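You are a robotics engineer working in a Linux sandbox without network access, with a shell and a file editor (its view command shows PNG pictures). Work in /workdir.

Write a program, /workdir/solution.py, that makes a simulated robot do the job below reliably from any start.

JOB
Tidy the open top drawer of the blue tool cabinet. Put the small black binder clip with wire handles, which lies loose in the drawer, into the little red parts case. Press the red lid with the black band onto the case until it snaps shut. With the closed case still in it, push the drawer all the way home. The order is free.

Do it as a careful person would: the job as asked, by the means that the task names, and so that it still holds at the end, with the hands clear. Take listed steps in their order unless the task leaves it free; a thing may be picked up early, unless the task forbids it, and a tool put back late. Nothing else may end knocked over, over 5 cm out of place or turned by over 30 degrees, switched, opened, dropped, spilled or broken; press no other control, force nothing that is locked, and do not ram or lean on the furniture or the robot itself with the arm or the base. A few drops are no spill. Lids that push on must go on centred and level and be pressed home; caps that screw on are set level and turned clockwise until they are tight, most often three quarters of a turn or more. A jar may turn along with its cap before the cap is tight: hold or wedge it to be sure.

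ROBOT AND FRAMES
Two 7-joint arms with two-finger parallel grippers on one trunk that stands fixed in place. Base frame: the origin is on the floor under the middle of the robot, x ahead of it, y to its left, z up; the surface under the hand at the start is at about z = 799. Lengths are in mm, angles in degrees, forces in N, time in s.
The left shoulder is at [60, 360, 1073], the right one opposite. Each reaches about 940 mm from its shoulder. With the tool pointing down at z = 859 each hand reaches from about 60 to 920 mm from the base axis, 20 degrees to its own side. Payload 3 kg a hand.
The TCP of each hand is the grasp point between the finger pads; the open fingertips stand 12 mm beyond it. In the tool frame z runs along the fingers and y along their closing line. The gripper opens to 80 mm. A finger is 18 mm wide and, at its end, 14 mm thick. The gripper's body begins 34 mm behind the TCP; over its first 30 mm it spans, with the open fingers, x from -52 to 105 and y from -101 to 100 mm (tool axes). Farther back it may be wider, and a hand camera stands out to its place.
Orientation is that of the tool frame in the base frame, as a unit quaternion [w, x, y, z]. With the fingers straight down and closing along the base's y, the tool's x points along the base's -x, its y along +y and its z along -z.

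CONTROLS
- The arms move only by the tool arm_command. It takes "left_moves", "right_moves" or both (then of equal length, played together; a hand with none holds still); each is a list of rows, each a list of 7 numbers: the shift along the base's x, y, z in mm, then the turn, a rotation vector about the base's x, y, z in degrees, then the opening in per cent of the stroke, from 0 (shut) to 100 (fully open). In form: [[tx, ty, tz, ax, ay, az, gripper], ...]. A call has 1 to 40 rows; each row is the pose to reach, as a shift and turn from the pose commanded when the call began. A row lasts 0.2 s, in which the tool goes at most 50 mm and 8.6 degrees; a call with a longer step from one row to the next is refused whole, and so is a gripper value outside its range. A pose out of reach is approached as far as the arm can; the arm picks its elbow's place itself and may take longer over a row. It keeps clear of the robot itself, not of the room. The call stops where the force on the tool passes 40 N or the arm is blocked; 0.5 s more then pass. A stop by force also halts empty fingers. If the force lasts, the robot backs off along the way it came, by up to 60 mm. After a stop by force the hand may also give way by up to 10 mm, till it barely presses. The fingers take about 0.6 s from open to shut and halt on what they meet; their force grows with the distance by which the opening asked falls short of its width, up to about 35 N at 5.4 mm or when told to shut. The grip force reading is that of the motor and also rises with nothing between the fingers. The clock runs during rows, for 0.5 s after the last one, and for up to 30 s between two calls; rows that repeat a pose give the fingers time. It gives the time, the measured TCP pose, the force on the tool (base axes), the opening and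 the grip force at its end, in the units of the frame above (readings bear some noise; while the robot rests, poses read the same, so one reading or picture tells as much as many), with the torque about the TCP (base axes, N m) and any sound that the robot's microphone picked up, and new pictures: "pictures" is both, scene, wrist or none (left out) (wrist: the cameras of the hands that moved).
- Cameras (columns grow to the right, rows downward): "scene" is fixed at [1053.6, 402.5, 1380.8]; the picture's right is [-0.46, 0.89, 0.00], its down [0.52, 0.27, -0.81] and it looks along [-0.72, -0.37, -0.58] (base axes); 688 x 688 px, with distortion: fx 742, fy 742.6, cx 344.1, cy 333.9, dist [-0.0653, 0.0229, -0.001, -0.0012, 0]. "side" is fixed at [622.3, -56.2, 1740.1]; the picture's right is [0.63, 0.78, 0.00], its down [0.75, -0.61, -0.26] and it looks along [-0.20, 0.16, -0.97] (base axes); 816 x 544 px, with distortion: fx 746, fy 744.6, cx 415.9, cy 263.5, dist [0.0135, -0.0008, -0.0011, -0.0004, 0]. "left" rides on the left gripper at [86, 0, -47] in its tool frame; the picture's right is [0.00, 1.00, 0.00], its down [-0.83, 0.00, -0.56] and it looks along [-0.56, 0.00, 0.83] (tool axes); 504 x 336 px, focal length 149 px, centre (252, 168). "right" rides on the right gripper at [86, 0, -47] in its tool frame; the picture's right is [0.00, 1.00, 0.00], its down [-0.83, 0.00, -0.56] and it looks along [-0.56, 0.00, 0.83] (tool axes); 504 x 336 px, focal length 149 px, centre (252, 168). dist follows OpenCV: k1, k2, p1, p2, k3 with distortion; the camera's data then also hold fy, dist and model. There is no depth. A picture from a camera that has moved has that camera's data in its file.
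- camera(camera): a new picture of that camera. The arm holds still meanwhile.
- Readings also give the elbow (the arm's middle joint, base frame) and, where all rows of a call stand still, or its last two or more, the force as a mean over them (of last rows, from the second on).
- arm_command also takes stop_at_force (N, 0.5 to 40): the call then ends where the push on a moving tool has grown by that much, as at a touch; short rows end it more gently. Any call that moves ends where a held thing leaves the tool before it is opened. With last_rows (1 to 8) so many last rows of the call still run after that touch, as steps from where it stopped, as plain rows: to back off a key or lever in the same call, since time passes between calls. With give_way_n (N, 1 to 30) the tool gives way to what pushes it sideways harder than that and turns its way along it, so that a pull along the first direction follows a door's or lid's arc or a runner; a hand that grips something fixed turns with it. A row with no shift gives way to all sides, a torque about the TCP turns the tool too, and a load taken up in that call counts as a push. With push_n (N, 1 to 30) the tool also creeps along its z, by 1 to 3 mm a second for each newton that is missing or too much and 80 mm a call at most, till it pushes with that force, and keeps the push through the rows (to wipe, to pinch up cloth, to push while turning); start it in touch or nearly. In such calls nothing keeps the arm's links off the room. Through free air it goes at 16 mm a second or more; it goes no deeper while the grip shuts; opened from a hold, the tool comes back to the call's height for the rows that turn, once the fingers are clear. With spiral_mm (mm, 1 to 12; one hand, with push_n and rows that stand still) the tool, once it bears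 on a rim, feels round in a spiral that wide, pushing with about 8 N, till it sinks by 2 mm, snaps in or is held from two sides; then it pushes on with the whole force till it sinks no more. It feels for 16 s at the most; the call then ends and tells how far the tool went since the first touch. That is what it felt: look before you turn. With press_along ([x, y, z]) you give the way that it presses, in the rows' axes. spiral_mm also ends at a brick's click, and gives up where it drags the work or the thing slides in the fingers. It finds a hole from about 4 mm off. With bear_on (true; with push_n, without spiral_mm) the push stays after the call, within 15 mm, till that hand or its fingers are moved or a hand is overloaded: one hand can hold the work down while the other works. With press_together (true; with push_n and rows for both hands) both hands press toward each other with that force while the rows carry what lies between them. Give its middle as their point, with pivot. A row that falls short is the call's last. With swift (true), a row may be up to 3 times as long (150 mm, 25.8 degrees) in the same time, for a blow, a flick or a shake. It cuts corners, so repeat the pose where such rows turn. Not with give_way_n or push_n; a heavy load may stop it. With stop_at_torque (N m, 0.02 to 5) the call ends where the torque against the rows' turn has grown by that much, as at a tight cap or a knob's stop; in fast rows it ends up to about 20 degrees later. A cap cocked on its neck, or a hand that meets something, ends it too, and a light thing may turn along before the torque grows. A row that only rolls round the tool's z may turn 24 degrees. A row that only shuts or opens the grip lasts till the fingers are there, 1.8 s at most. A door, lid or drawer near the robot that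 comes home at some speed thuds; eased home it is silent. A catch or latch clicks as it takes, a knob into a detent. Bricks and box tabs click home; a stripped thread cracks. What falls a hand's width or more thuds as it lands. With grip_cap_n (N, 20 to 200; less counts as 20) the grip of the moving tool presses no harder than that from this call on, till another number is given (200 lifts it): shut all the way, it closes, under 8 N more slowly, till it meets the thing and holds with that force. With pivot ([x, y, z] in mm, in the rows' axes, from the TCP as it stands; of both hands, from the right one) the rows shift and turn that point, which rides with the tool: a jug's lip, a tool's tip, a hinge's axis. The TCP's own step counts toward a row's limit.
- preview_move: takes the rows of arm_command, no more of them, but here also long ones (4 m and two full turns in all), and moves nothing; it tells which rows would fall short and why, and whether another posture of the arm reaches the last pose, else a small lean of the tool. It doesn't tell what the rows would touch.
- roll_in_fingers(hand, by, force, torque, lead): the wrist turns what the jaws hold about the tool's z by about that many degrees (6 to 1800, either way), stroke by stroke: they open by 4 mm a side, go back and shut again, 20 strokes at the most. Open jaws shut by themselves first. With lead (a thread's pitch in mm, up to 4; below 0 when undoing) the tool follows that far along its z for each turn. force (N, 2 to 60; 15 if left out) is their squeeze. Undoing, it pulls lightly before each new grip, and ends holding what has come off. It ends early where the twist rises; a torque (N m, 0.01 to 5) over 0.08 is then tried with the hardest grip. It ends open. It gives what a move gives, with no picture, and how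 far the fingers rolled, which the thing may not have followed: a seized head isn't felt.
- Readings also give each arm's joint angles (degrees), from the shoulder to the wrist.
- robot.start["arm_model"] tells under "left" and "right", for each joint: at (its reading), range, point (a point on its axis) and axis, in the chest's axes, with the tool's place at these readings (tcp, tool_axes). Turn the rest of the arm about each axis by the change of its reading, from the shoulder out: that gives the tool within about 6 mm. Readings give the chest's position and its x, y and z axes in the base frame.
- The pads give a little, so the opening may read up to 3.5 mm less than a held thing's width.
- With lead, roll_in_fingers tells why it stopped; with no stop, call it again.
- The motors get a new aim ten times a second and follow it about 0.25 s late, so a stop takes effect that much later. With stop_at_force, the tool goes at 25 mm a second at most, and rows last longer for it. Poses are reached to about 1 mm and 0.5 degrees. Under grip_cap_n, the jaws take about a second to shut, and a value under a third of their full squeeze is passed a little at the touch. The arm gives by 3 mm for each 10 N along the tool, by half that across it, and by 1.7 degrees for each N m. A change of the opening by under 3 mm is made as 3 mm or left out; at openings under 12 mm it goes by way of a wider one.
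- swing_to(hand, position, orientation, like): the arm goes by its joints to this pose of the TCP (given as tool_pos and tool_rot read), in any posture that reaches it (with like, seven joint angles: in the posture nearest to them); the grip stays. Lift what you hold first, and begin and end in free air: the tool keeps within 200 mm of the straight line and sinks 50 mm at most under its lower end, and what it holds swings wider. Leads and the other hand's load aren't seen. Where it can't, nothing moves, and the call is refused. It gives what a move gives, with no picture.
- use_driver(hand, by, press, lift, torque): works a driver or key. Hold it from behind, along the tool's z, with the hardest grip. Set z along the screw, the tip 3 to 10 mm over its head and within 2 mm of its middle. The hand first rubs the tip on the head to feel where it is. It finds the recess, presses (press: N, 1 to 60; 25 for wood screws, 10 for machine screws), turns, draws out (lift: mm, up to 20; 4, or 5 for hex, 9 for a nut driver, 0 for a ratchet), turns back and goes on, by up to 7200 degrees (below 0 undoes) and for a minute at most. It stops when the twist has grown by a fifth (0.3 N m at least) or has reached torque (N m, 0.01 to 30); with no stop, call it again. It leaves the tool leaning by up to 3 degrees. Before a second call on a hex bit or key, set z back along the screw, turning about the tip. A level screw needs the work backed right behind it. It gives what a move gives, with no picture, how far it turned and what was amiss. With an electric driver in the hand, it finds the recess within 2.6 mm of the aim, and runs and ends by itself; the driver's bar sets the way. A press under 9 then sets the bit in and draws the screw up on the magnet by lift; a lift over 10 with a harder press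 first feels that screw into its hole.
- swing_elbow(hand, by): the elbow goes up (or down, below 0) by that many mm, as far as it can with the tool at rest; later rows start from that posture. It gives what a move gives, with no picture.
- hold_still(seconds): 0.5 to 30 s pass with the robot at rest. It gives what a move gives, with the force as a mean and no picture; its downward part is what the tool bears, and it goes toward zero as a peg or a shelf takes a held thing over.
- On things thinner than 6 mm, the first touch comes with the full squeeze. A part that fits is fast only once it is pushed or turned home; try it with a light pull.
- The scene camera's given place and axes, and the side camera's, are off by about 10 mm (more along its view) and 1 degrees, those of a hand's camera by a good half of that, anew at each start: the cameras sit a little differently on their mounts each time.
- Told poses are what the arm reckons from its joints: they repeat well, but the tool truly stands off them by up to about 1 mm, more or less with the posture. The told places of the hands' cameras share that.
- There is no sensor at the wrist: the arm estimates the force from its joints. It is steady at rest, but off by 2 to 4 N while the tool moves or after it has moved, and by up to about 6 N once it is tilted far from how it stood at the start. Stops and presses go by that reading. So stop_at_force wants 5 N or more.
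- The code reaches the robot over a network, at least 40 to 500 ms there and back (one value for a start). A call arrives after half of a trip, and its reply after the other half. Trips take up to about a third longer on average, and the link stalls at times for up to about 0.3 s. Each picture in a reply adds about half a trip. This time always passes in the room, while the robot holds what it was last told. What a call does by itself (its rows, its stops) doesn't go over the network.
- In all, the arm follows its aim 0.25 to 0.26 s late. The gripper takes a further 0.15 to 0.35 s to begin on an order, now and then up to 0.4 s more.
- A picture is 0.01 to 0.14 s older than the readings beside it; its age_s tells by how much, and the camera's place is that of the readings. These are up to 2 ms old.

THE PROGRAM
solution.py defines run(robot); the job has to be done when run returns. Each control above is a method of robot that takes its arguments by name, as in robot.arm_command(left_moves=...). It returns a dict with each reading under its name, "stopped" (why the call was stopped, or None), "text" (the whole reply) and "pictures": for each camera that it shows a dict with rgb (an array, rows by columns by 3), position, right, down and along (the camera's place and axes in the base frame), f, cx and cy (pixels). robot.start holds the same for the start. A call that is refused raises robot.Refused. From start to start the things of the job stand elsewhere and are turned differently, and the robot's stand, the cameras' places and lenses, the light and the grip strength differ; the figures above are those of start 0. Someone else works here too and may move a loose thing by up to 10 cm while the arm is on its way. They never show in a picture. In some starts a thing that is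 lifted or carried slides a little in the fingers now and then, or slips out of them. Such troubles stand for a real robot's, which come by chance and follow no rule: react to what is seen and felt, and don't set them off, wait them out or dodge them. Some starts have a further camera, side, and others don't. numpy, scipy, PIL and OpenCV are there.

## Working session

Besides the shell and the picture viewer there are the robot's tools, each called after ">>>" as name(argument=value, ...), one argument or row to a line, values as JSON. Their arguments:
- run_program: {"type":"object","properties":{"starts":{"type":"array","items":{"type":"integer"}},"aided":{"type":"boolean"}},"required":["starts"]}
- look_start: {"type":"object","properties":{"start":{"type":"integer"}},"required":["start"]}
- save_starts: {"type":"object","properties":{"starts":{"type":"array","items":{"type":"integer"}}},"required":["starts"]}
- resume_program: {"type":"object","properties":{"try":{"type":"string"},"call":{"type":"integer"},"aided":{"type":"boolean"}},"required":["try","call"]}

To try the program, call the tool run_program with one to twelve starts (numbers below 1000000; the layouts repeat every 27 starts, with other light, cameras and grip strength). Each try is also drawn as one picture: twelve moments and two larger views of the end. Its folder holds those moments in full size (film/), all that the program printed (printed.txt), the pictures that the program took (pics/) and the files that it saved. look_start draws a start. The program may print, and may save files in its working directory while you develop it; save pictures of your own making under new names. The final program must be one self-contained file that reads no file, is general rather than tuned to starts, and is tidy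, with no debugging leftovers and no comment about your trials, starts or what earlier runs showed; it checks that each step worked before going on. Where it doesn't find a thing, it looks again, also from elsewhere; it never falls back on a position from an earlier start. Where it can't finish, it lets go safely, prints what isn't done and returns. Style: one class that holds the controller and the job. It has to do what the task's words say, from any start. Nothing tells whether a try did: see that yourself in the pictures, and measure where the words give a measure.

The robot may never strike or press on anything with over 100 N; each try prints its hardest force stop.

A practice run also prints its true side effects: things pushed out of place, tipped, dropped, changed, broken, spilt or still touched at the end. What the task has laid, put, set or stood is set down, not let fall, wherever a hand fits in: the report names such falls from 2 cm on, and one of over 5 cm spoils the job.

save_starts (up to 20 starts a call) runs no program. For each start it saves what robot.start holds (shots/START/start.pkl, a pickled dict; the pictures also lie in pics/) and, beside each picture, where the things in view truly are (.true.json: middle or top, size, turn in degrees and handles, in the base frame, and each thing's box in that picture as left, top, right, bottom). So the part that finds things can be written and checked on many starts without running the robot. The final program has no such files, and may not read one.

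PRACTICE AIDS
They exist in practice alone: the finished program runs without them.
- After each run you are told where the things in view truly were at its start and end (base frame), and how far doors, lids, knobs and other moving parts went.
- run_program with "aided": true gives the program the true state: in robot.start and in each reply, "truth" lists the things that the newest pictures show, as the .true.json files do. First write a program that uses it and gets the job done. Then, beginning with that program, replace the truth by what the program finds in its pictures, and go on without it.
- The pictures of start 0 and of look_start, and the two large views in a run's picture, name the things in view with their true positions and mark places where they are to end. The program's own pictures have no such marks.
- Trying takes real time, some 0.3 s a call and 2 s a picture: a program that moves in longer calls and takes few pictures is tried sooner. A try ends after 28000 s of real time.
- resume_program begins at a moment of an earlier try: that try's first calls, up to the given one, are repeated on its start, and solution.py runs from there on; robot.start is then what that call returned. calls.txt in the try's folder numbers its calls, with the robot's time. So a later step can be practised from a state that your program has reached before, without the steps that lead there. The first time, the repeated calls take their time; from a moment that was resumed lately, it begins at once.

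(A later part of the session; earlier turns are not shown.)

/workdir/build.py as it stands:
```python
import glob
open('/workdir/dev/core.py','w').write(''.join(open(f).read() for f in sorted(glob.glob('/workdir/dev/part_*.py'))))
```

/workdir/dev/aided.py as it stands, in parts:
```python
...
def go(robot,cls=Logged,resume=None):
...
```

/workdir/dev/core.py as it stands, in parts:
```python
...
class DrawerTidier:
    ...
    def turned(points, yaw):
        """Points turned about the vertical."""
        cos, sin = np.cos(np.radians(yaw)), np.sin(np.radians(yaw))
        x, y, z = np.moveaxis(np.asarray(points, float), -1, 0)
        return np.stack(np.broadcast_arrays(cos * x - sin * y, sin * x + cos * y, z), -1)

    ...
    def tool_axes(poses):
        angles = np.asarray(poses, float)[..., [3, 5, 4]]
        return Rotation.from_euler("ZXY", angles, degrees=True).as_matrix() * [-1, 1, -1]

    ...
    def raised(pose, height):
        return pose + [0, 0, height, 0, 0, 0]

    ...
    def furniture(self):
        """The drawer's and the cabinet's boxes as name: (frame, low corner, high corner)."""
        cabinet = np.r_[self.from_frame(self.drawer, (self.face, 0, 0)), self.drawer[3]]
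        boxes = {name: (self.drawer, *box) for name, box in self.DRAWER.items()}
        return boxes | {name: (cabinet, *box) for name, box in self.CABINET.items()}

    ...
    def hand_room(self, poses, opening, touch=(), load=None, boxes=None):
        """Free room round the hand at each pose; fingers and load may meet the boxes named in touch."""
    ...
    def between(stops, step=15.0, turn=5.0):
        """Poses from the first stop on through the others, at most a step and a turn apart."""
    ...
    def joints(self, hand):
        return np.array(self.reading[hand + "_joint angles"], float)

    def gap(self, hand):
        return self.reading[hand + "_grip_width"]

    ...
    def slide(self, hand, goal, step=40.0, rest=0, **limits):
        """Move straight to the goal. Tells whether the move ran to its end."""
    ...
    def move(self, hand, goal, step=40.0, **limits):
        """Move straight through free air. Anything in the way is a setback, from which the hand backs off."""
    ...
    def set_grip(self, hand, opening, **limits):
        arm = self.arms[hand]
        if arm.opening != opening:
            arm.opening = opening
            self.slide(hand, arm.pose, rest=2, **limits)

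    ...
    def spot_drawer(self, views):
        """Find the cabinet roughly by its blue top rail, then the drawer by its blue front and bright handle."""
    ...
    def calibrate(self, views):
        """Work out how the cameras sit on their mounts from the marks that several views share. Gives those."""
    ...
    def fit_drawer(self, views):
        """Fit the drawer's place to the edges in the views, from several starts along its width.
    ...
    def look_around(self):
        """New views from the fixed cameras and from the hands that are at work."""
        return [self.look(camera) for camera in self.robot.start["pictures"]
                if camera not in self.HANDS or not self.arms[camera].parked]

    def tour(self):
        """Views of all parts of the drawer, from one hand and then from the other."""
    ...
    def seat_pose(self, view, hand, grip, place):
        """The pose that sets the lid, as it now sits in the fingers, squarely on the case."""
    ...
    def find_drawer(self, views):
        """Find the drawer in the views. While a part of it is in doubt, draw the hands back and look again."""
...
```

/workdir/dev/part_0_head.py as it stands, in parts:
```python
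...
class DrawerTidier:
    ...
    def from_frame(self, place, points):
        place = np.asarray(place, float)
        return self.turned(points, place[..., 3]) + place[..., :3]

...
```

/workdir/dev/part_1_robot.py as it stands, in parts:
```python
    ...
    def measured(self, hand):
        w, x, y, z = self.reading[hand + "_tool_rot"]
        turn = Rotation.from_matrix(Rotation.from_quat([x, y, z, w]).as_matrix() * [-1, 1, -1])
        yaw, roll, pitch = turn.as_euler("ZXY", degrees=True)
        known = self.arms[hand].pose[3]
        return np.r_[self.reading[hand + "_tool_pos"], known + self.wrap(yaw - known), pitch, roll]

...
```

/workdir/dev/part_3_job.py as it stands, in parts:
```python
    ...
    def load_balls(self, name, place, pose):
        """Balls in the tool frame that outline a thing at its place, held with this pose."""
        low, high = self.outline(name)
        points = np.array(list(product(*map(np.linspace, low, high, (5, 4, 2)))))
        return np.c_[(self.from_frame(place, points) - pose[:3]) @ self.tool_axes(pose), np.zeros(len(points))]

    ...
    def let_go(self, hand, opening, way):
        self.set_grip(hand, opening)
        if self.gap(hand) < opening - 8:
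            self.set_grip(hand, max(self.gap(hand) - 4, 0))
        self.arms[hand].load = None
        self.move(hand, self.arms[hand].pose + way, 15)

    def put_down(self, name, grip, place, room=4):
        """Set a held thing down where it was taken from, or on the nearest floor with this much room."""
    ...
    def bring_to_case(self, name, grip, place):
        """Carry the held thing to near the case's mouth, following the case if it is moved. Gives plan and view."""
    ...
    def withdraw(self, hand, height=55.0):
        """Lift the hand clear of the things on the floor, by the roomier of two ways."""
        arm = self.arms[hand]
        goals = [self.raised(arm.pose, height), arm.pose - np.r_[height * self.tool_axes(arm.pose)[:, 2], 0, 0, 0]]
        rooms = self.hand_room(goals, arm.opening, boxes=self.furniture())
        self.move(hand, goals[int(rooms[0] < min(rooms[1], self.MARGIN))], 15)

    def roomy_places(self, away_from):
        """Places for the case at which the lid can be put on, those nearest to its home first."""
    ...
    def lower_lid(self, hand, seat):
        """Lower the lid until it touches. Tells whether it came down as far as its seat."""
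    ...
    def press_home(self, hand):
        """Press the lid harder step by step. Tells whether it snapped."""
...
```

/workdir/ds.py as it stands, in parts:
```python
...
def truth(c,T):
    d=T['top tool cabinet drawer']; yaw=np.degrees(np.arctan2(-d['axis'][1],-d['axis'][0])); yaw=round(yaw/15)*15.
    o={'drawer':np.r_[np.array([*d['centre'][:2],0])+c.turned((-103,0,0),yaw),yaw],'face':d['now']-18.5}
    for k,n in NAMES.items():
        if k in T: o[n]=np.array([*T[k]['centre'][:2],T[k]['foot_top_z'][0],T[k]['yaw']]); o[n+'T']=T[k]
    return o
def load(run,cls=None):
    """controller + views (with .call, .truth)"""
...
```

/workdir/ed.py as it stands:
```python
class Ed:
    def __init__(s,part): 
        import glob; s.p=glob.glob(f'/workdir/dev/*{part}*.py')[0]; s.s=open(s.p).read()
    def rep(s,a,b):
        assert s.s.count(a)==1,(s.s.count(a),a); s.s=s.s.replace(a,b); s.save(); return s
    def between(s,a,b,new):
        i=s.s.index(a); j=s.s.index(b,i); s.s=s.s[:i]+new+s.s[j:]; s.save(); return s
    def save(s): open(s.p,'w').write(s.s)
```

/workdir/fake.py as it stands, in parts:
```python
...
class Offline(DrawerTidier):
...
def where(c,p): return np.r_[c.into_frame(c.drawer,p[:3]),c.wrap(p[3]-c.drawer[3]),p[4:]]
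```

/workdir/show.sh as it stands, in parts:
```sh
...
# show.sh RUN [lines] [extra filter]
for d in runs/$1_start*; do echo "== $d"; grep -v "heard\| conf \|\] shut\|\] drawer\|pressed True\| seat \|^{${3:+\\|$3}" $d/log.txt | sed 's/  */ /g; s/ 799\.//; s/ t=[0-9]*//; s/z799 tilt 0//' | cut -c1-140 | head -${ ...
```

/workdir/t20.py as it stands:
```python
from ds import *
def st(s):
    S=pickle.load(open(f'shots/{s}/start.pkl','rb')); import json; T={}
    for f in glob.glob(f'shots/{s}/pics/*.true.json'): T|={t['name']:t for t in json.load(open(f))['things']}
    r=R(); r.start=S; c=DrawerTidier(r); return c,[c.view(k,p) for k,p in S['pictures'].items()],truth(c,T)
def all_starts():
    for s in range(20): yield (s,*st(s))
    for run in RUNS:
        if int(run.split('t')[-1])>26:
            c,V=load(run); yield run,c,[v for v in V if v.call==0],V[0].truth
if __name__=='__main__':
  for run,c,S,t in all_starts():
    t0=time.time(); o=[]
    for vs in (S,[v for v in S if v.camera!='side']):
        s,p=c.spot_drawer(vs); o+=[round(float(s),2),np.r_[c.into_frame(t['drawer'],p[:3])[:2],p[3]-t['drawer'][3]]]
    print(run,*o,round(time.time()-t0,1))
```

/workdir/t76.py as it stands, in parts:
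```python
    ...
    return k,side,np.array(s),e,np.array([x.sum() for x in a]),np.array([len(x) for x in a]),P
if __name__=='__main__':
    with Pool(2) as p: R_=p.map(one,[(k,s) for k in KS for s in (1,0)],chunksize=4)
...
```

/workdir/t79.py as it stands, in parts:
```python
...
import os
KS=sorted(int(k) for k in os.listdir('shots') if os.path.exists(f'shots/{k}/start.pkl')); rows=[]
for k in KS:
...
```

```bash
cd /workdir; cat > e7.py <<'EOF'
from ed import Ed
e=Ed('0_head')
e.rep('"oven dial": ((-26, -184, 1008), (0, -136, 1056)),','"oven dial": ((-29, -187, 1004), (0, -133, 1059)),')
e.rep('# How the hands draw back from where they start, step by step, if they do not see enough of the drawer.','# How the hands draw back from where they start, step by step, until they see enough of the drawer.')
e=Ed('2_see')
e.between('    def find_drawer(self, views):','        if np.median(shares)','''    def find_drawer(self, views):
        """Draw the hands back and find the drawer. While a part of it is in doubt, look from farther back."""
        while True:
            if self.steps_back:
                change = self.steps_back.pop(0)
                for hand, arm in self.arms.items():
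                    self.slide(hand, arm.pose + change, stop_at_force=8)
                views += self.look_around()
            self.spot_drawer(views)
            self.calibrate(views)
            self.spot_drawer(views)
            shares = self.fit_drawer(views)
            if shares.min() > self.SURE["drawer"] or not self.steps_back:
                break
''')
e=Ed('3_job')
e.between('    def let_go(self, hand, opening, way):','    def put_down(','''    def let_go(self, hand, opening):
        self.set_grip(hand, opening)
        if self.gap(hand) < opening - 8:
            self.set_grip(hand, max(self.gap(hand) - 4, 0))
        self.arms[hand].load = None

    def leave(self, plan):
        """Let go and rise the way that the plan came down, past its hover pose if there is ample room."""
        arm = self.arms[plan.hand]
        self.let_go(plan.hand, plan.opening)
        beyond = arm.pose + 1.5 * (plan.hover - plan.pose)
        ample = self.hand_room(beyond, arm.opening, boxes=self.furniture())[0] > self.TRAVEL_MARGIN
        self.move(plan.hand, beyond if ample else np.r_[plan.hover[:3], arm.pose[3:]], 15)

''')
e.rep('load=self.load_balls(name, start, grip.pose), rise=22)','load=self.load_balls(name, start, grip.pose), rise=36)')
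e.rep('self.let_go(plan.hand, plan.opening, (plan.hover - plan.pose) * 2.5)','self.leave(plan)')
e.rep('self.let_go(grip.hand, plan.opening, (plan.hover - plan.pose) * 1.5)','self.leave(plan)')
e.between('        early = 0\n','        self.jammed, self.done["clip"] = True, False','''        early = 0
        for nudge in ((0, 0), (0, 0), (2, 0), (-2, 0), (0, 2), (0, -2)):
            plan, view = self.bring_to_case("lid", grip, place)
            seat = self.seat_pose(view, hand, grip, place) + np.r_[self.turned((*nudge, 0), plan.pose[3]), 0, 0, 0]
            plan.pose, plan.hover = seat, seat + plan.hover - plan.pose
            self.move(hand, plan.hover, 15)
            if not self.lower_lid(hand, seat):
                early += 1
            elif self.press_home(hand):
                self.snapped = True
                self.leave(plan)
                return
            self.move(hand, plan.hover, 10)
            if early == 2:
                break
''')
e.rep('''        self.move(hand, self.raised(seat, 22), 15)
''','')
e.between('    def withdraw(self, hand, height=55.0):','    def roomy_places(','''    def withdraw(self, hand, height=55.0):
        """Lift the hand clear of the things on the floor: straight up, backward, or out from under the cabinet."""
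        arm, boxes = self.arms[hand], self.furniture()
        up, outward = np.array([0, 0, height]), self.turned((-35, 0, 0), self.drawer[3])
        ways = [[up], [-height * self.tool_axes(arm.pose)[:, 2]]]
        ways += [[share * up, share * up + outward, up + outward] for share in (0.7, 0.5, 0.3, 0)]
        routes = [[arm.pose + np.r_[shift, 0, 0, 0] for shift in way] for way in ways]
        need = min(self.MARGIN, self.hand_room(arm.pose, arm.opening, ("floor",), boxes=boxes)[0]) - 1
        rooms = [self.hand_room(self.between([arm.pose, *stops], step=6), arm.opening, ("floor",), boxes=boxes).min()
                 for stops in routes]
        for goal in routes[np.minimum(rooms, need).argmax()]:
            self.move(hand, goal, 15)

''')
e.rep('''                    self.let_go(hand, self.held[1].opening, self.raised(np.zeros(6), 50))
''','''                    self.let_go(hand, self.held[1].opening)
                    self.withdraw(hand)
''')
EOF
python3 e7.py && python3 build.py; awk 'length>120' dev/core.py; grep -n "self.move(\|self.slide(" dev/part_3_job.py | cut -c1-150; cat > t80.py <<'EOF'
"""offline: step back, tour, first plan for every saved start"""
from fake import *
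import os
from multiprocessing import Pool
KS=sorted(int(k) for k in os.listdir('shots') if os.path.exists(f'shots/{k}/start.pkl'))
def one(a):
    k,n=a; c0,S,t=st(k); c=Offline(c0.robot); c.robot.swing_elbow=lambda **k: dict(c.reading); c.drawer=t['drawer'].copy(); c.face=t['face']
    try:
        for ch in c.STEPS_BACK[:n]:
            for h,arm in c.arms.items(): c.slide(h,arm.pose+ch)
        return k,n,len(list(c.tour()))
    except Exception as e: return k,n,repr(e)
if __name__=='__main__':
    with Pool(2) as p: R_=p.map(one,[(k,n) for k in KS for n in (0,1,2)])
    for n in (0,1,2): print(n,Counter(r[2] for r in R_ if r[1]==n),[r[0] for r in R_ if r[1]==n and isinstance(r[2],str)])
EOF
time OMP_NUM_THREADS=1 timeout 570 python3 t80.py
```

```text
96:        if self.slide(hand, grip.pose, stop_at_force=8):
100:            self.move(hand, grip.pose + way, 15)
105:        self.move(hand, grip.pose + way * lift / way[2], 12)
125:        self.move(plan.hand, beyond if ample else np.r_[plan.hover[:3], arm.pose[3:]], 15)
146:        self.slide(plan.hand, plan.pose, stop_at_force=6)
258:        self.slide(hand, arm.pose, rest=6, **bearing)
260:            if self.measured(hand)[2] < floor + 2.5 or not self.slide(hand, goal, 5, **bearing):
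262:        self.slide(hand, self.raised(arm.pose, 10))
283:        if self.slide(hand, self.raised(pose, 12 if plan.pinch is None else 5), stop_at_force=8):
284:            self.slide(hand, self.raised(pose, -5), 2, stop_at_force=5)
288:                self.slide(hand, self.raised(arm.pose, 0.7))
291:                    self.slide(hand, self.raised(arm.pose + shift, 3), 10, stop_at_force=15)
322:            self.slide(plan.hand, plan.pose, 2, stop_at_force=5)
355:            self.move(plan.hand, plan.pose, stop_at_force=8)
356:            self.slide(plan.hand, plan.pose + way, 6)
373:        if self.slide(plan.hand, pose, stop_at_force=8):
374:            self.slide(plan.hand, pose + way, 6)
375:            self.slide(plan.hand, self.arms[plan.hand].pose - 7 * way / np.linalg.norm(way))
389:            self.move(hand, goal, 15)
511:        self.move(plan.hand, plan.pose, 15, stop_at_force=8)
512:        self.slide(plan.hand, plan.pose + way, 3, stop_at_force=25)
514:        self.move(plan.hand, self.arms[plan.hand].pose - way * slack / (gain + slack))
545:        self.move(grip.hand, plan.hover, 15)
546:        self.slide(grip.hand, plan.pose, stop_at_force=6)
548:            self.move(grip.hand, plan.hover, 15)
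563:            self.move(hand, plan.hover, 15)
570:            self.move(hand, plan.hover, 10)
590:        if self.slide(hand, near, 3, stop_at_force=6):
591:            self.slide(hand, arm.pose + near - self.measured(hand))
592:            self.slide(hand, self.raised(arm.pose, -14), 2, stop_at_force=5)
600:            if not self.slide(hand, self.raised(arm.pose - drift, -3), 1.5, rest=2) or self.heard("snap"):
602:        self.slide(hand, self.raised(self.measured(hand), 0.5), 5)
634:        self.move(hand, plan.pose, 15)
643:                    and not self.slide(hand, goal, step)):
645:        self.slide(hand, home + stroke * 5, 2, stop_at_force=10)
647:        self.move(hand, self.arms[hand].pose - stroke * 60, 15)
705:                    self.slide(hand, self.raised(arm.pose, self.FLOOR - arm.pose[2]), stop_at_force=6)
0 Counter({10: 104, 9: 15, 8: 1}) []
1 Counter({10: 103, 9: 13, 8: 3, "RuntimeError('IK')": 1}) [1157]
2 Counter({10: 104, 9: 13, 8: 3}) []
real	5m16.383s
user	8m54.730s
sys	0m2.323s
```

```bash
cd /workdir; python3 build.py; grep -c "def leave" dev/core.py; cat solution.py | head -4; cat > t81.py <<'EOF'
from fake import *
c0,S,t=st(1157)
class O(Offline):
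    def slide(s,hand,goal,*a,**k):
        print(hand,s.arms[hand].pose,'->',goal,s.joints(hand).round()); return super().slide(hand,goal,*a,**k)
c=O(c0.robot); c.robot.swing_elbow=lambda **k: dict(c.reading); c.drawer=t['drawer'].copy(); c.face=t['face']
for h,arm in c.arms.items(): c.slide(h,arm.pose+c.STEPS_BACK[0])
try: list(c.tour())
except Exception as e: print(repr(e),c.arms['left'].range.tolist())
EOF
python3 t81.py | tail -6 | sed 's/  */ /g'
```

```text
1
import sys; sys.path.insert(0,'/workdir/dev')
import aided
def run(robot): aided.go(robot)
left [453.8 160. 930. -80. 15. 0. ] -> [453.8 50. 990. -50. 0. 0. ] [ 7. -0. 24. 140. -15. 51. -39.]
left [453.8 50. 990. -50. 0. 0. ] -> [ 270. 540. 1130. 10. 0. 0.] [ 11. -2. 28. 134. 1. 48. -13.]
right [ 270. -540. 1130. -50. 0. 0.] -> [ 453.8 -80. 1010. 0. 5. 0. ] [-12. -58. -21. 153. -18. 83. 28.]
right [ 453.8 -80. 1010. 0. 5. 0. ] -> [ 453.8 -80. 1010. 0. 0. 0. ] [ 26. -5. 9. 133. 4. 56. 32.]
right [ 453.8 -80. 1010. 0. 0. 0. ] -> [ 453.8 -120. 930. -80. 0. 0. ] [ 26. -7. 9. 136. 1. 51. 34.]
RuntimeError('IK') [[-164.0, 164.0], [-99.0, 99.0], [-164.0, 164.0], [6.0, 174.0], [-164.0, 164.0], [-33.0, 179.0], [-209.0, 119.0]]
```

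>>> run_program(
  starts=[82,84,93,109,1157,1108,1159,1103],
  aided=true,
)

```text
start 82: the program ran to its end; ended at 440 s after 224 calls; force stops 0; side effects: none; picture: runs/051_start82/film.png
truly, at the start (base frame, mm): binder clip middle [626.0, 161.0, 807.0], turned 132.0 degrees; red fuse case middle [537.0, -120.0, 819.0], turned -138.0 degrees; top tool cabinet drawer middle [531.0, 35.0, 841.0], slid to 330.0 (shut 0.0, open 375.0); lab oven heat dial middle [558.0, -218.0, 1032.0], turned to -0.0 degrees (shut 0.0, open 270.0); lab oven door middle [681.0, -120.0, 1315.0], turned to 0.0 degrees (shut 0.0, open 110.0); fuse case lid middle [445.0, -92.0, 806.0], turned 45.0 degrees
truly, at the end (base frame, mm): red fuse case middle [756.0, -340.0, 819.0], turned -146.0 degrees; top tool cabinet drawer middle [764.0, -199.0, 841.0], slid to 0.0 (shut 0.0, open 375.0); lab oven heat dial middle [558.0, -218.0, 1032.0], turned to -0.0 degrees (shut 0.0, open 270.0); second tool cabinet drawer middle [764.0, -199.0, 694.0], slid to 0.0 (shut 0.0, open 375.0); fuse case lid middle [756.0, -340.0, 846.0], turned -146.0 degrees; lab oven door middle [681.0, -120.0, 1315.0], turned to 0.0 degrees (shut 0.0, open 110.0); third tool cabinet drawer middle [764.0, -199.0, 547.0], slid to 0.0 (shut 0.0, open 375.0)
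truly, parts that move: top tool cabinet drawer slides from 0 (shut) to 375 (open) mm: 330 at the start, -0 to 330 on the way, 0 at the end; lab oven heat dial turns from 0 (shut) to 270 (open) degrees: -0 at the start, -0 to -0 on the way, -0 at the end; lab oven door turns from 0 (shut) to 110 (open) degrees: 0 at the start, 0 to 0 on the way, 0 at the end; second tool cabinet drawer slides from 0 (shut) to 375 (open) mm: 0 at the start, 0 to 0 on the way, 0 at the end; third tool cabinet drawer slides from 0 (shut) to 375 (open) mm: 0 at the start, 0 to 0 on the way, 0 at the end
The job is done. | setbacks 1 leant 0 cpu 82 s

start 84: the program ran to its end; ended at 229 s after 121 calls; force stops 0; side effects: none; picture: runs/051_start84/film.png
truly, at the start (base frame, mm): binder clip middle [451.0, 55.0, 807.0], turned -51.0 degrees; red fuse case middle [529.0, 86.0, 819.0], turned 90.0 degrees; top tool cabinet drawer middle [501.0, 50.0, 841.0], slid to 330.0 (shut 0.0, open 375.0); lab oven heat dial middle [699.0, -110.0, 1032.0], turned to -0.0 degrees (shut 0.0, open 270.0); lab oven door middle [716.0, 47.0, 1315.0], turned to 0.0 degrees (shut 0.0, open 110.0); fuse case lid middle [530.0, -100.0, 806.0], turned 90.0 degrees
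truly, at the end (base frame, mm): red fuse case middle [865.0, 87.0, 819.0], turned 90.0 degrees; top tool cabinet drawer middle [831.0, 50.0, 841.0], slid to 0.0 (shut 0.0, open 375.0); lab oven heat dial middle [699.0, -110.0, 1032.0], turned to -0.0 degrees (shut 0.0, open 270.0); fuse case lid middle [865.0, 87.0, 846.0], turned 90.0 degrees; second tool cabinet drawer middle [831.0, 50.0, 694.0], slid to 0.0 (shut 0.0, open 375.0); lab oven door middle [716.0, 47.0, 1315.0], turned to 0.0 degrees (shut 0.0, open 110.0); third tool cabinet drawer middle [831.0, 50.0, 547.0], slid to 0.0 (shut 0.0, open 375.0)
truly, parts that move: top tool cabinet drawer slides from 0 (shut) to 375 (open) mm: 330 at the start, 0 to 330 on the way, 0 at the end; lab oven heat dial turns from 0 (shut) to 270 (open) degrees: -0 at the start, -0 to -0 on the way, -0 at the end; lab oven door turns from 0 (shut) to 110 (open) degrees: 0 at the start, 0 to 0 on the way, 0 at the end; second tool cabinet drawer slides from 0 (shut) to 375 (open) mm: 0 at the start, 0 to 0 on the way, 0 at the end; third tool cabinet drawer slides from 0 (shut) to 375 (open) mm: 0 at the start, 0 to 0 on the way, 0 at the end
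The job is done. | setbacks 0 leant 0 cpu 34 s

start 93: the program ran to its end; ended at 259 s after 128 calls; force stops 0; side effects: none; picture: runs/051_start93/film.png
truly, at the start (base frame, mm): binder clip middle [558.0, 136.0, 807.0], turned -43.0 degrees; red fuse case middle [654.0, 45.0, 819.0], turned -15.0 degrees; top tool cabinet drawer middle [566.0, 70.0, 841.0], slid to 330.0 (shut 0.0, open 375.0); lab oven heat dial middle [593.0, -183.0, 1032.0], turned to -0.0 degrees (shut 0.0, open 270.0); fuse case lid middle [481.0, -57.0, 806.0], turned 45.0 degrees; lab oven door middle [716.0, -85.0, 1315.0], turned to 0.0 degrees (shut 0.0, open 110.0)
truly, at the end (base frame, mm): red fuse case middle [897.0, -197.0, 819.0], turned -16.0 degrees; top tool cabinet drawer middle [800.0, -163.0, 841.0], slid to 0.0 (shut 0.0, open 375.0); lab oven heat dial middle [593.0, -183.0, 1032.0], turned to -0.0 degrees (shut 0.0, open 270.0); second tool cabinet drawer middle [800.0, -163.0, 694.0], slid to 0.0 (shut 0.0, open 375.0); fuse case lid middle [897.0, -197.0, 846.0], turned 164.0 degrees; lab oven door middle [716.0, -85.0, 1315.0], turned to 0.0 degrees (shut 0.0, open 110.0); third tool cabinet drawer middle [800.0, -163.0, 547.0], slid to 0.0 (shut 0.0, open 375.0)
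truly, parts that move: top tool cabinet drawer slides from 0 (shut) to 375 (open) mm: 330 at the start, -0 to 330 on the way, 0 at the end; lab oven heat dial turns from 0 (shut) to 270 (open) degrees: -0 at the start, -0 to -0 on the way, -0 at the end; lab oven door turns from 0 (shut) to 110 (open) degrees: 0 at the start, 0 to 0 on the way, 0 at the end; second tool cabinet drawer slides from 0 (shut) to 375 (open) mm: 0 at the start, 0 to 0 on the way, 0 at the end; third tool cabinet drawer slides from 0 (shut) to 375 (open) mm: 0 at the start, 0 to 0 on the way, 0 at the end
The job is done. | setbacks 0 leant 0 cpu 37 s

start 109: the program ran to its end; ended at 386 s after 187 calls; force stops 0; side effects: none; picture: runs/051_start109/film.png
truly, at the start (base frame, mm): binder clip middle [627.0, 161.0, 807.0], turned 132.0 degrees; red fuse case middle [537.0, -120.0, 819.0], turned -138.0 degrees; top tool cabinet drawer middle [531.0, 35.0, 841.0], slid to 330.0 (shut 0.0, open 375.0); lab oven heat dial middle [558.0, -219.0, 1032.0], turned to -0.0 degrees (shut 0.0, open 270.0); lab oven door middle [681.0, -120.0, 1315.0], turned to 0.0 degrees (shut 0.0, open 110.0); fuse case lid middle [445.0, -92.0, 806.0], turned 45.0 degrees
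truly, at the end (base frame, mm): red fuse case middle [774.0, -355.0, 819.0], turned -120.0 degrees; top tool cabinet drawer middle [764.0, -199.0, 841.0], slid to 0.0 (shut 0.0, open 375.0); lab oven heat dial middle [558.0, -219.0, 1032.0], turned to -0.0 degrees (shut 0.0, open 270.0); second tool cabinet drawer middle [764.0, -199.0, 694.0], slid to 0.0 (shut 0.0, open 375.0); fuse case lid middle [774.0, -355.0, 846.0], turned 60.0 degrees; lab oven door middle [681.0, -120.0, 1315.0], turned to 0.0 degrees (shut 0.0, open 110.0); third tool cabinet drawer middle [764.0, -199.0, 547.0], slid to 0.0 (shut 0.0, open 375.0)
truly, parts that move: top tool cabinet drawer slides from 0 (shut) to 375 (open) mm: 330 at the start, -0 to 330 on the way, 0 at the end; lab oven heat dial turns from 0 (shut) to 270 (open) degrees: -0 at the start, -0 to -0 on the way, -0 at the end; lab oven door turns from 0 (shut) to 110 (open) degrees: 0 at the start, 0 to 0 on the way, 0 at the end; second tool cabinet drawer slides from 0 (shut) to 375 (open) mm: 0 at the start, 0 to 0 on the way, 0 at the end; third tool cabinet drawer slides from 0 (shut) to 375 (open) mm: 0 at the start, 0 to 0 on the way, 0 at the end
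The job is done. | setbacks 0 leant 0 cpu 58 s

start 1157: the program ran to its end; ended at 281 s after 145 calls; force stops 0; side effects: none; picture: runs/051_start1157/film.png
truly, at the start (base frame, mm): binder clip middle [364.0, 29.0, 807.0], turned -165.0 degrees; red fuse case middle [578.0, 169.0, 819.0], turned 63.0 degrees; top tool cabinet drawer middle [401.0, 50.0, 841.0], slid to 330.0 (shut 0.0, open 375.0); lab oven heat dial middle [599.0, -110.0, 1032.0], turned to -0.0 degrees (shut 0.0, open 270.0); lab oven door middle [616.0, 47.0, 1315.0], turned to 0.0 degrees (shut 0.0, open 110.0); fuse case lid middle [430.0, -100.0, 806.0], turned 90.0 degrees
truly, at the end (base frame, mm): red fuse case middle [876.0, 157.0, 819.0], turned 62.0 degrees; top tool cabinet drawer middle [731.0, 50.0, 841.0], slid to 0.0 (shut 0.0, open 375.0); lab oven heat dial middle [599.0, -110.0, 1032.0], turned to -0.0 degrees (shut 0.0, open 270.0); second tool cabinet drawer middle [731.0, 50.0, 694.0], slid to 0.0 (shut 0.0, open 375.0); fuse case lid middle [876.0, 157.0, 846.0], turned 63.0 degrees; lab oven door middle [616.0, 47.0, 1315.0], turned to 0.0 degrees (shut 0.0, open 110.0); third tool cabinet drawer middle [731.0, 50.0, 547.0], slid to 0.0 (shut 0.0, open 375.0)
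truly, parts that move: top tool cabinet drawer slides from 0 (shut) to 375 (open) mm: 330 at the start, 0 to 370.1 on the way, 0 at the end; lab oven heat dial turns from 0 (shut) to 270 (open) degrees: -0 at the start, -0 to -0 on the way, -0 at the end; lab oven door turns from 0 (shut) to 110 (open) degrees: 0 at the start, 0 to 0 on the way, 0 at the end; second tool cabinet drawer slides from 0 (shut) to 375 (open) mm: 0 at the start, 0 to 0 on the way, 0 at the end; third tool cabinet drawer slides from 0 (shut) to 375 (open) mm: 0 at the start, 0 to 0 on the way, 0 at the end
The job is done. | setbacks 0 leant 0 cpu 42 s

start 1108: the program ran to its end; ended at 443 s after 191 calls; force stops 0; side effects: none; picture: runs/051_start1108/film.png
truly, at the start (base frame, mm): binder clip middle [626.0, 161.0, 807.0], turned 132.0 degrees; red fuse case middle [537.0, -120.0, 819.0], turned -138.0 degrees; top tool cabinet drawer middle [531.0, 35.0, 841.0], slid to 330.0 (shut 0.0, open 375.0); lab oven heat dial middle [558.0, -218.0, 1032.0], turned to -0.0 degrees (shut 0.0, open 270.0); fuse case lid middle [445.0, -92.0, 806.0], turned 45.0 degrees; lab oven door middle [681.0, -120.0, 1315.0], turned to 0.0 degrees (shut 0.0, open 110.0)
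truly, at the end (base frame, mm): top tool cabinet drawer middle [764.0, -199.0, 841.0], slid to 0.0 (shut 0.0, open 375.0); lab oven heat dial middle [558.0, -218.0, 1032.0], turned to -0.0 degrees (shut 0.0, open 270.0); second tool cabinet drawer middle [764.0, -199.0, 694.0], slid to 0.0 (shut 0.0, open 375.0); fuse case lid middle [766.0, -349.0, 846.0], turned 42.0 degrees; lab oven door middle [681.0, -120.0, 1315.0], turned to 0.0 degrees (shut 0.0, open 110.0); third tool cabinet drawer middle [764.0, -199.0, 547.0], slid to 0.0 (shut 0.0, open 375.0)
truly, parts that move: top tool cabinet drawer slides from 0 (shut) to 375 (open) mm: 330 at the start, -0 to 369.6 on the way, 0 at the end; lab oven heat dial turns from 0 (shut) to 270 (open) degrees: -0 at the start, -0 to -0 on the way, -0 at the end; lab oven door turns from 0 (shut) to 110 (open) degrees: 0 at the start, 0 to 0 on the way, 0 at the end; second tool cabinet drawer slides from 0 (shut) to 375 (open) mm: 0 at the start, 0 to 0 on the way, 0 at the end; third tool cabinet drawer slides from 0 (shut) to 375 (open) mm: 0 at the start, 0 to 0 on the way, 0 at the end
The job is done. | setbacks 1 leant 0 cpu 63 s

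start 1159: the program ran to its end; ended at 309 s after 157 calls; force stops 0; side effects: none; picture: runs/051_start1159/film.png
truly, at the start (base frame, mm): binder clip middle [609.0, 89.0, 807.0], turned -28.0 degrees; red fuse case middle [562.0, -155.0, 819.0], turned 80.0 degrees; top tool cabinet drawer middle [451.0, 0.0, 841.0], slid to 330.0 (shut 0.0, open 375.0); lab oven heat dial middle [649.0, -160.0, 1032.0], turned to -0.0 degrees (shut 0.0, open 270.0); lab oven door middle [666.0, -3.0, 1315.0], turned to 0.0 degrees (shut 0.0, open 110.0); fuse case lid middle [480.0, -150.0, 806.0], turned 90.0 degrees
truly, at the end (base frame, mm): red fuse case middle [888.0, -155.0, 819.0], turned 79.0 degrees; top tool cabinet drawer middle [781.0, 0.0, 841.0], slid to -0.0 (shut 0.0, open 375.0); lab oven heat dial middle [649.0, -160.0, 1032.0], turned to -0.0 degrees (shut 0.0, open 270.0); second tool cabinet drawer middle [781.0, 0.0, 694.0], slid to 0.0 (shut 0.0, open 375.0); fuse case lid middle [888.0, -155.0, 846.0], turned 79.0 degrees; lab oven door middle [666.0, -3.0, 1315.0], turned to 0.0 degrees (shut 0.0, open 110.0); third tool cabinet drawer middle [781.0, 0.0, 547.0], slid to 0.0 (shut 0.0, open 375.0)
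truly, parts that move: top tool cabinet drawer slides from 0 (shut) to 375 (open) mm: 330 at the start, 0 to 370.7 on the way, -0 at the end; lab oven heat dial turns from 0 (shut) to 270 (open) degrees: -0 at the start, -0 to -0 on the way, -0 at the end; lab oven door turns from 0 (shut) to 110 (open) degrees: 0 at the start, 0 to 0 on the way, 0 at the end; second tool cabinet drawer slides from 0 (shut) to 375 (open) mm: 0 at the start, 0 to 0 on the way, 0 at the end; third tool cabinet drawer slides from 0 (shut) to 375 (open) mm: 0 at the start, 0 to 0 on the way, 0 at the end
The job is done. | setbacks 0 leant 0 cpu 42 s

start 1103: the program ran to its end; ended at 391 s after 189 calls; force stops 0; side effects: none; picture: runs/051_start1103/film.png
truly, at the start (base frame, mm): binder clip middle [364.0, 29.0, 807.0], turned -165.0 degrees; red fuse case middle [578.0, 169.0, 819.0], turned 63.0 degrees; top tool cabinet drawer middle [401.0, 50.0, 841.0], slid to 330.0 (shut 0.0, open 375.0); lab oven heat dial middle [599.0, -110.0, 1032.0], turned to -0.0 degrees (shut 0.0, open 270.0); lab oven door middle [616.0, 47.0, 1315.0], turned to 0.0 degrees (shut 0.0, open 110.0); fuse case lid middle [430.0, -100.0, 806.0], turned 90.0 degrees
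truly, at the end (base frame, mm): red fuse case middle [889.0, 166.0, 819.0], turned 64.0 degrees; top tool cabinet drawer middle [731.0, 50.0, 841.0], slid to 0.0 (shut 0.0, open 375.0); lab oven heat dial middle [599.0, -110.0, 1032.0], turned to -0.0 degrees (shut 0.0, open 270.0); second tool cabinet drawer middle [731.0, 50.0, 694.0], slid to 0.0 (shut 0.0, open 375.0); fuse case lid middle [889.0, 166.0, 846.0], turned 63.0 degrees; lab oven door middle [616.0, 47.0, 1315.0], turned to 0.0 degrees (shut 0.0, open 110.0); third tool cabinet drawer middle [731.0, 50.0, 547.0], slid to 0.0 (shut 0.0, open 375.0)
truly, parts that move: top tool cabinet drawer slides from 0 (shut) to 375 (open) mm: 330 at the start, -0 to 369.4 on the way, 0 at the end; lab oven heat dial turns from 0 (shut) to 270 (open) degrees: -0 at the start, -0 to -0 on the way, -0 at the end; lab oven door turns from 0 (shut) to 110 (open) degrees: 0 at the start, 0 to 0 on the way, 0 at the end; second tool cabinet drawer slides from 0 (shut) to 375 (open) mm: 0 at the start, 0 to 0 on the way, 0 at the end; third tool cabinet drawer slides from 0 (shut) to 375 (open) mm: 0 at the start, 0 to 0 on the way, 0 at the end
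The job is done. | setbacks 1 leant 0 cpu 59 s
```

```bash
cd /workdir; rm -rf dev_bak5; cp -r dev dev_bak5; python3 t78.py 2.0 051 | sed 's/  */ /g'; grep -ah shares runs/051_*/log.txt | sed 's/  */ /g; s/\[[0-9]* t=[0-9]*\] shares//' | paste -sd'|' | fold -w 220; grep -a Setback runs/051_*/log.txt | cut -c6-; grep -av "heard\| conf \|shares\| seat " runs/051_start82/log.txt | sed 's/  */ /g; s/ 799\.//; s/ t=[0-9]*//; s/z799 tilt 0//' | cut -c1-130
```

```text
051_start109 |dial |0.0 | 2 r [-110 0 0] oven handle 1.9 F2 | 140 l [58 20 -6] oven base 1.1 F2 | 141 l [ 0 0 -23] oven base 0.8 F4 | 142 l [0 0 0] oven base 1.5 F4 | 143 l [ 0 0 -14] oven base 0.9 F2 | 144 l [ 0 0 -3] oven base 0.9 F8
051_start1108 |dial |0.0 | 2 r [-110 0 0] oven handle -5.8 F3 | 125 r [-107 -233 12] oven dial -3.5 F3 | 127 r [-1 1 0] oven dial -3.6 F2 | 130 r [ 0 0 28] oven dial -4.2 F2 | 131 r [40 65 -4] oven dial -4.6 F3
051_start82 |dial |0.0 | 158 l [ 19 -39 -4] oven dial 1.3 F2 | 163 l [ 0 0 28] oven dial 1.3 F2
8 least room percentiles [-5.8 -1.3 1.1 2.9 5.9]
 8 [87 80 67 81] err [ 4.3 -1.9] 311| 18 [83 73 80 82] err [-0.4 -1.6] 313| 8 [77 67 64 86] err [2.3 0.3] 312| 18 [78 71 63 87] err [ 1.4 -1.3] 312| 8 [79 86 72 83] err [0.3 3.8] 311| 18 [74 88 68 88] err [1.6 0. ] 312| 
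8 [80 76 86 84] err [ 3.3 -0.5] 312| 18 [72 73 59 78] err [1.3 0.6] 311| 8 [61 66 48 55] err [-0.4 -0.2] 312| 18 [60 65 37 61] err [ 1.4 -1.8] 310| 8 [90 75 71 81] err [-1.4 -1.7] 311| 18 [87 78 70 86] err [ 0.1 -0.1] 31
2| 8 [70 91 72 82] err [-1.4 0.8] 311| 18 [63 89 60 83] err [1.4 2.1] 310| 8 [92 81 79 87] err [ 2.4 -0.3] 311| 18 [88 81 64 88] err [2.3 0.2] 310
051_start1103/log.txt:Setback: what the right hand held has slipped out
051_start1108/log.txt:Setback: the case does not lie where it was expected
051_start82/log.txt:Setback: what the left hand held has slipped out
[6] drawer [455.9 107.5 0. -44.9] 311
[33] found lid [ 131.4 -150. 90. ] 0.84 err [0 1 0] 
[35] found case [ 216.2 -105.6 87.6] 1.01 err [-1 0 1] 
[45] found clip [ 80.5 158. 176. ] lying 0.41 z799 err [ 1 2 -1] 
[45] surveyed [458.2 107.7 0. -45. ] 312 11 home [ 217.1 -105.7 87.6]
[45] drag lid [ 131.4 -150. 90. ] left [ 131.4 -150. 824.5 -165. 0. 0. ] open 0.0 by [-6.9 39.4 0. ]
[61] found lid [ 125. -111.8 89.9] 0.89 err [1 0 0] 
[61] pick case left [218. -62.1 838. -2.4 0. 0. ] w 3
[68] set down [ 221.7 -125.5 838. -22.4 0. 0. ]
[78] found case [ 205. -165.2 67.1] 1.00 err [-1 1 0] 
[78] drag clip [ 80.5 158. 176. ] left [120.2 167.5 817. -60. 0. 0. ] open 80.0 by [ 65. -112.6 0. ]
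[103] found clip [145.5 44. 176. ] lying 0.54 0.30 0.17 z799 err [-1 1 -1] 
[103] pick clip left [146.8 62. 814. -94. 0. 0. ] w 32
 [111] !! stopped in row 6 (left hand): the held thing left the tool; the commanded pose is now the measured one
Setback: what the left hand held has slipped out
[117] in case False 1.03 [797.0, 851.0]
[126] found clip [163.3 3.4 20. ] standing 0.25 0.51 0.26 z799 err [ 0 1 176] z797 tilt 97
[126] drag clip [163.3 3.4 20. ] left [ 174.2 -26.6 851. -150. 0. 0. ] open 0.0 by [-21.2 58.3 0. ]
[139] in case False 1.01 [786.0, 816.0]
[149] found clip [147.2 38.4 24. ] lying 0.50 0.18 0.17 z799 err [ -1 1 179] z786 tilt 166
[149] pick clip left [154.5 22. 814. -66. 0. 0. ] w 32
[168] in case True done 0.31 0.15 0.19 z802 [790.0, 820.0]
[168] pick lid left [ 125. -110.7 815.4 -90.1 -10. 0. ] w 52
[186] pressed True [-0.6 -0. -0. ]
[193] found lid [ 204.6 -164.3 66.8] 0.83 err [0 1 0] z839 tilt 0
[193] pick case left [ 204. -165.8 834.9 -113.2 15. 0. ] w 50
[200] set down [ 197.4 -107.2 834.9 -101.4 15. 0. ]
[210] found case [ 197.1 -105.5 78.7] 0.89 err [0 1 0] 
[210] shut
The job is done.
```

```bash
cd /workdir; grep -av "heard\|shares" runs/051_start1108/log.txt | sed 's/  */ /g; s/ 799\.//; s/ t=[0-9]*//; s/z799 tilt 0//' | cut -c1-130 | sed -n '6,40p' | grep -av " conf clip"; cat > t82.py <<'EOF'
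from fake import *
run,h=sys.argv[1],sys.argv[2]; calls=list(map(int,sys.argv[3:]))
L=pickle.load(open(f'runs/{run}/log.pkl','rb')); S=pickle.load(open(f'runs/{run}/states.pkl','rb'))
r=R(); r.start=dict(L[0][2]); r.start['pictures']={}; c=DrawerTidier(r)
for i in calls:
    s=S[max(k for k in S if k<=i)]; c.reading=L[i][2]; p=c.measured(h); t=truth(c,L[i][3]); o=[]
    for d,f in ((s['drawer'],s['face']),(t['drawer'],t['face'])):
        c.drawer,c.face=d,f; B=c.furniture(); o+=[B['rail'][0],min((round(float(c.hand_room(p,c.gap(h),boxes={m:B[m]})[0]),1),m) for m in c.CABINET)]
    print(i,where(c,p),*o)
EOF
python3 t82.py 051_start1108 right 125 127 130 | sed 's/  */ /g'; python3 t82.py 051_start109 left 140 141 143 | sed 's/  */ /g'
```

```text
[51] drag lid [ 132.1 -150.5 90. ] left [ 132.1 -150.5 824.5 60. 0. 0. ] open 0.0 by [-6.9 39.4 0. ]
[54] conf lid 0.92 err [2 0 0] 
[56] conf lid 0.93 err [2 0 0] 
[72] found lid [ 124.7 -111.3 90. ] 0.96 err [2 0 0] 
[72] pick case right [ 215.4 -148.6 838. -2.4 0. 0. ] w 3
[74] conf case 1.01 err [ 3 -1 1] 
[76] conf case 0.91 err [ 2 -1 0] 
Setback: the case does not lie where it was expected
[85] OPEN WIDER True 350 369.6
[85] drag clip [ 79.5 158. 174. ] right [ 79.4 142.8 819.9 -45. 44. 0. ] open 0.0 by [ 65. -112.6 0. ]
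[117] found clip [144.5 45. 178. ] lying 0.46 0.15 0.17 z799 err [ 1 -1 1] 
[117] pick clip right [145.1 63. 814. 88. 0. 0. ] w 32
[126] conf case 0.98 err [ 2 -1 0] 
[134] conf case 0.70 err [ 2 -1 0] 
[134] in case True done 0.55 0.11 0.21 z802 [803.0, 820.0]
[134] pick lid left [ 124.7 -112.4 815.4 -90. 10. 0. ] w 52
[141] conf lid 0.82 err [0 0 0] 
[143] conf lid 0.78 err [1 0 0] 
[148] conf case 0.86 err [1 0 0] 
[148] seat [ 229.9 -199.2 855.6 -92. 9.6 0. ] vs blind [-0.8 -0. 0.2]
[156] pressed True [ 0.3 -0.5 0.1]
[162] found lid [ 227.4 -199. 87.9] 0.86 err [0 0 0] z839 tilt 0
[162] pick case left [ 227.4 -200.5 834.9 -92.1 15. 0. ] w 50
[164] conf case 0.69 err [0 0 0] 
[166] conf case 0.69 err [0 0 0] 
[169] set down [ 208.7 -106.8 834.9 -92.4 15. 0. ]
[178] found case [ 208. -104.8 87.3] 0.85 err [1 0 0] 
[178] shut
The job is done.
125 [ 237. -177.8 881.3 88.4 0.2 -0.2] [ 679.9 -113.3 0. -44.9] (-3.5, 'oven dial') [ 678.4 -112.4 0. -45. ] (-3.5, 'oven dial')
127 [ 235.5 -177.2 881.4 87.9 0.2 -0.2] [ 679.9 -113.3 0. -44.9] (-3.6, 'oven dial') [ 678.4 -112.4 0. -45. ] (-3.6, 'oven dial')
130 [ 235.7 -177.3 881.9 87.9 0.1 -0.2] [ 679.9 -113.3 0. -44.9] (-4.2, 'oven dial') [ 678.4 -112.4 0. -45. ] (-4.2, 'oven dial')
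140 [206.6 -70.1 881.6 -72.1 -0.3 0.2] [ 677.9 -114.6 0. -45.1] (2.1, 'oven base') [ 678.4 -112.4 0. -45. ] (1.1, 'oven base')
141 [206.6 -69.8 858.8 -72.6 -0.1 0.2] [ 677.9 -114.6 0. -45.1] (1.9, 'oven base') [ 678.4 -112.4 0. -45. ] (0.8, 'oven base')
143 [206.3 -69.7 856.1 -72.1 -0.5 -0. ] [ 677.9 -114.6 0. -45.1] (2.0, 'oven base') [ 678.4 -112.4 0. -45. ] (0.9, 'oven base')
```

```bash
cd /workdir; python3 - <<'EOF'
from ed import Ed
Ed('1_robot').rep('path = self.between([hover, pose], step=8)','path = self.between([pose, hover], step=8)')
e=Ed('0_head'); e.rep('"oven base": ((0, -250, 971)','"oven base": ((-2, -250, 971)').rep('"oven door": ((-10, -255, 1080)','"oven door": ((-12, -255, 1078)')
EOF
python3 build.py; grep -n "self.between(" dev/core.py | cut -c1-170; head -30 t60.py t64.py | cut -c1-200
```

```text
333:        direct = self.follow(hand, joints, self.between([start, goal, *onward]))
342:            return self.hand_room(self.between(stops), opening, load=load, boxes=boxes).min() >= need
351:            track = self.follow(hand, joints, self.between([*stops, *onward]))
394:            if onward and self.hand_room(self.between([pose, *onward], step=8), option.opening, touch, load,
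399:                path = self.between([pose, hover], step=8)
435:        poses = self.between([arm.pose, goal], step, turn=7.0)
456:            self.slide(hand, self.between([arm.pose, start], step=25, turn=8)[0], 10)
469:                room = self.hand_room(self.between([arm.pose, goal]), arm.opening, load=arm.load).min()
1392:        for goal in self.between([arm.pose, arm.pose + shift], step=25):
1519:        rooms = [self.hand_room(self.between([arm.pose, *stops], step=6), arm.opening, ("floor",), boxes=boxes).min()
1750:            path = self.between([plan.pose, plan.pose + stroke * 40,
1754:                                np.vstack([self.between([self.arms[plan.hand].pose, *plan.stops, plan.pose]), path]))
==> t60.py <==
from fake import *
V=sys.argv[1]
class O(Offline):
    clamps=0; flips=0
    def up(s,hand):
        j=s.joints(hand); lo,hi=s.arms[hand].range.T+[[5],[-5]]
        for _ in range(200):
            P,A,tcp,_=s.chain(hand,j); n=np.linalg.svd(np.r_[np.cross(A,(tcp-P)/1000).T,A.T])[2][-1]
            z=[s.chain(hand,j+d*n)[0][3][2] for d in(1,-1)]; k=j+(1 if z[0]>z[1] else -1)*n
            if max(z)<=P[3][2]+1e-3 or (k<lo).any() or (k>hi).any(): break
            j=k
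        j=(s.follow(hand,j,np.array([s.arms[hand].pose]*3)) or [j])[-1]; s.reading=s.reading|{hand+'_joint angles':j}
    def slide(s,hand,goal,*a,**k):
        r=super().slide(hand,goal,*a,**k); j=abs(s.joints(hand)); O.clamps+=max(j[0],j[2])>152; O.flips+=max(j[0],j[2])>110; return r
    def park(s,hand):
        side=s.SIDE[hand]
        if s.arms[hand].parked: return
        G=((270, 540, 1130), (200, 620, 1130), (330, 450, 1130))
        if 'h' in V: G=G+((300,520,1270),)
        if 'H' in V: G=((300,520,1270),)+G
        for (x, y, z), turn in product(G, (0, -60, 60)):
            goal = np.array([x, side * y, z, side * 30 - 20 + turn, 0, 0], float)
            stops = s.route(hand, goal, s.arms[hand].opening)
            if stops is not None:
                s.travel(hand, stops)
                if 'p' in V: s.up(hand)
                s.arms[hand].parked = True
                return
        raise RuntimeError(f"no clear way to park the {hand} hand")
    def approach(s,plan):

==> t64.py <==
from fake import *
import sys,time
class O(Offline):
    def drag(s,name,options,shifts):
        plan=s.plan_drag(name,options,shifts)
        if plan is None: return False
        s.res=('rake' if len(shifts)==1 else 'press' if plan.pinch is None else 'pinch',plan.hand,where(s,plan.pose)[3:5]); return True
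    def shift_case(s,away_from=None): s.res=('shift case',)
rng=np.random.default_rng(int(sys.argv[1]))
for k in rng.permutation(20)[:14]:
    c=offline(int(k),O); c.note_slide(-39)
    for _ in range(3):
        while True:
            front=rng.random()<0.7
            p=at(c,rng.uniform(20,80) if front else rng.uniform(240,300),rng.uniform(215,280),rng.uniform(-180,180))
            if c.room_for('clip',[p])[0]>5: break
        c.things['clip']=p; c.draws=0; t=time.time()
        try: c.draw_out('clip')
        except RuntimeError as e: c.res=('FAIL',)
        print(k,round(c.drawer[3]),where(c,p)[[0,1,3]].round(),*c.res,'%.0fs'%(time.time()-t),flush=True)
```

```bash
cd /workdir; cat > knock_stub.py <<'EOF'
import sys; sys.path.insert(0,'/workdir/dev')
import aided, numpy as np
class Wrong(aided.Logged):
    def survey(s):
        super().survey(); s.drawer=np.r_[s.from_frame(s.drawer,(0,57,0)),s.drawer[3]]
def run(robot): aided.go(robot,Wrong)
EOF
cp knock_stub.py solution.py
```

```text
(no output)
```

>>> run_program(
  starts=[26],
  aided=true,
)

```text
start 26: the program ran to its end; ended at 156 s after 67 calls; force stops 3, the hardest at 42 N; side effects: none; picture: runs/052_start26/film.png
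truly, at the start (base frame, mm): binder clip middle [435.0, 208.0, 807.0], turned 91.0 degrees; red fuse case middle [413.0, -10.0, 819.0], turned 41.0 degrees; top tool cabinet drawer middle [401.0, -50.0, 841.0], slid to 330.0 (shut 0.0, open 375.0); lab oven heat dial middle [599.0, -210.0, 1032.0], turned to -0.0 degrees (shut 0.0, open 270.0); fuse case lid middle [430.0, -200.0, 806.0], turned 90.0 degrees; lab oven door middle [616.0, -53.0, 1315.0], turned to 0.0 degrees (shut 0.0, open 110.0)
truly, at the end (base frame, mm): binder clip middle [437.0, 208.0, 807.0], turned 91.0 degrees; red fuse case middle [415.0, -10.0, 819.0], turned 41.0 degrees; top tool cabinet drawer middle [404.0, -50.0, 841.0], slid to 327.1 (shut 0.0, open 375.0)
truly, parts that move: top tool cabinet drawer slides from 0 (shut) to 375 (open) mm: 330 at the start, 327.1 to 330 on the way, 327.1 at the end; lab oven heat dial turns from 0 (shut) to 270 (open) degrees: -0 at the start, -0 to -0 on the way, -0 at the end; lab oven door turns from 0 (shut) to 110 (open) degrees: 0 at the start, 0 to 0 on the way, 0 at the end; second tool cabinet drawer slides from 0 (shut) to 375 (open) mm: 0 at the start, 0 to 0 on the way, 0 at the end; third tool cabinet drawer slides from 0 (shut) to 375 (open) mm: 0 at the start, 0 to 0 on the way, 0 at the end
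Not done: putting the clip into the case, snapping the lid shut, leaving the shut case in its place, pushing the drawer home | setbacks 3 leant 0 cpu 34 s
```

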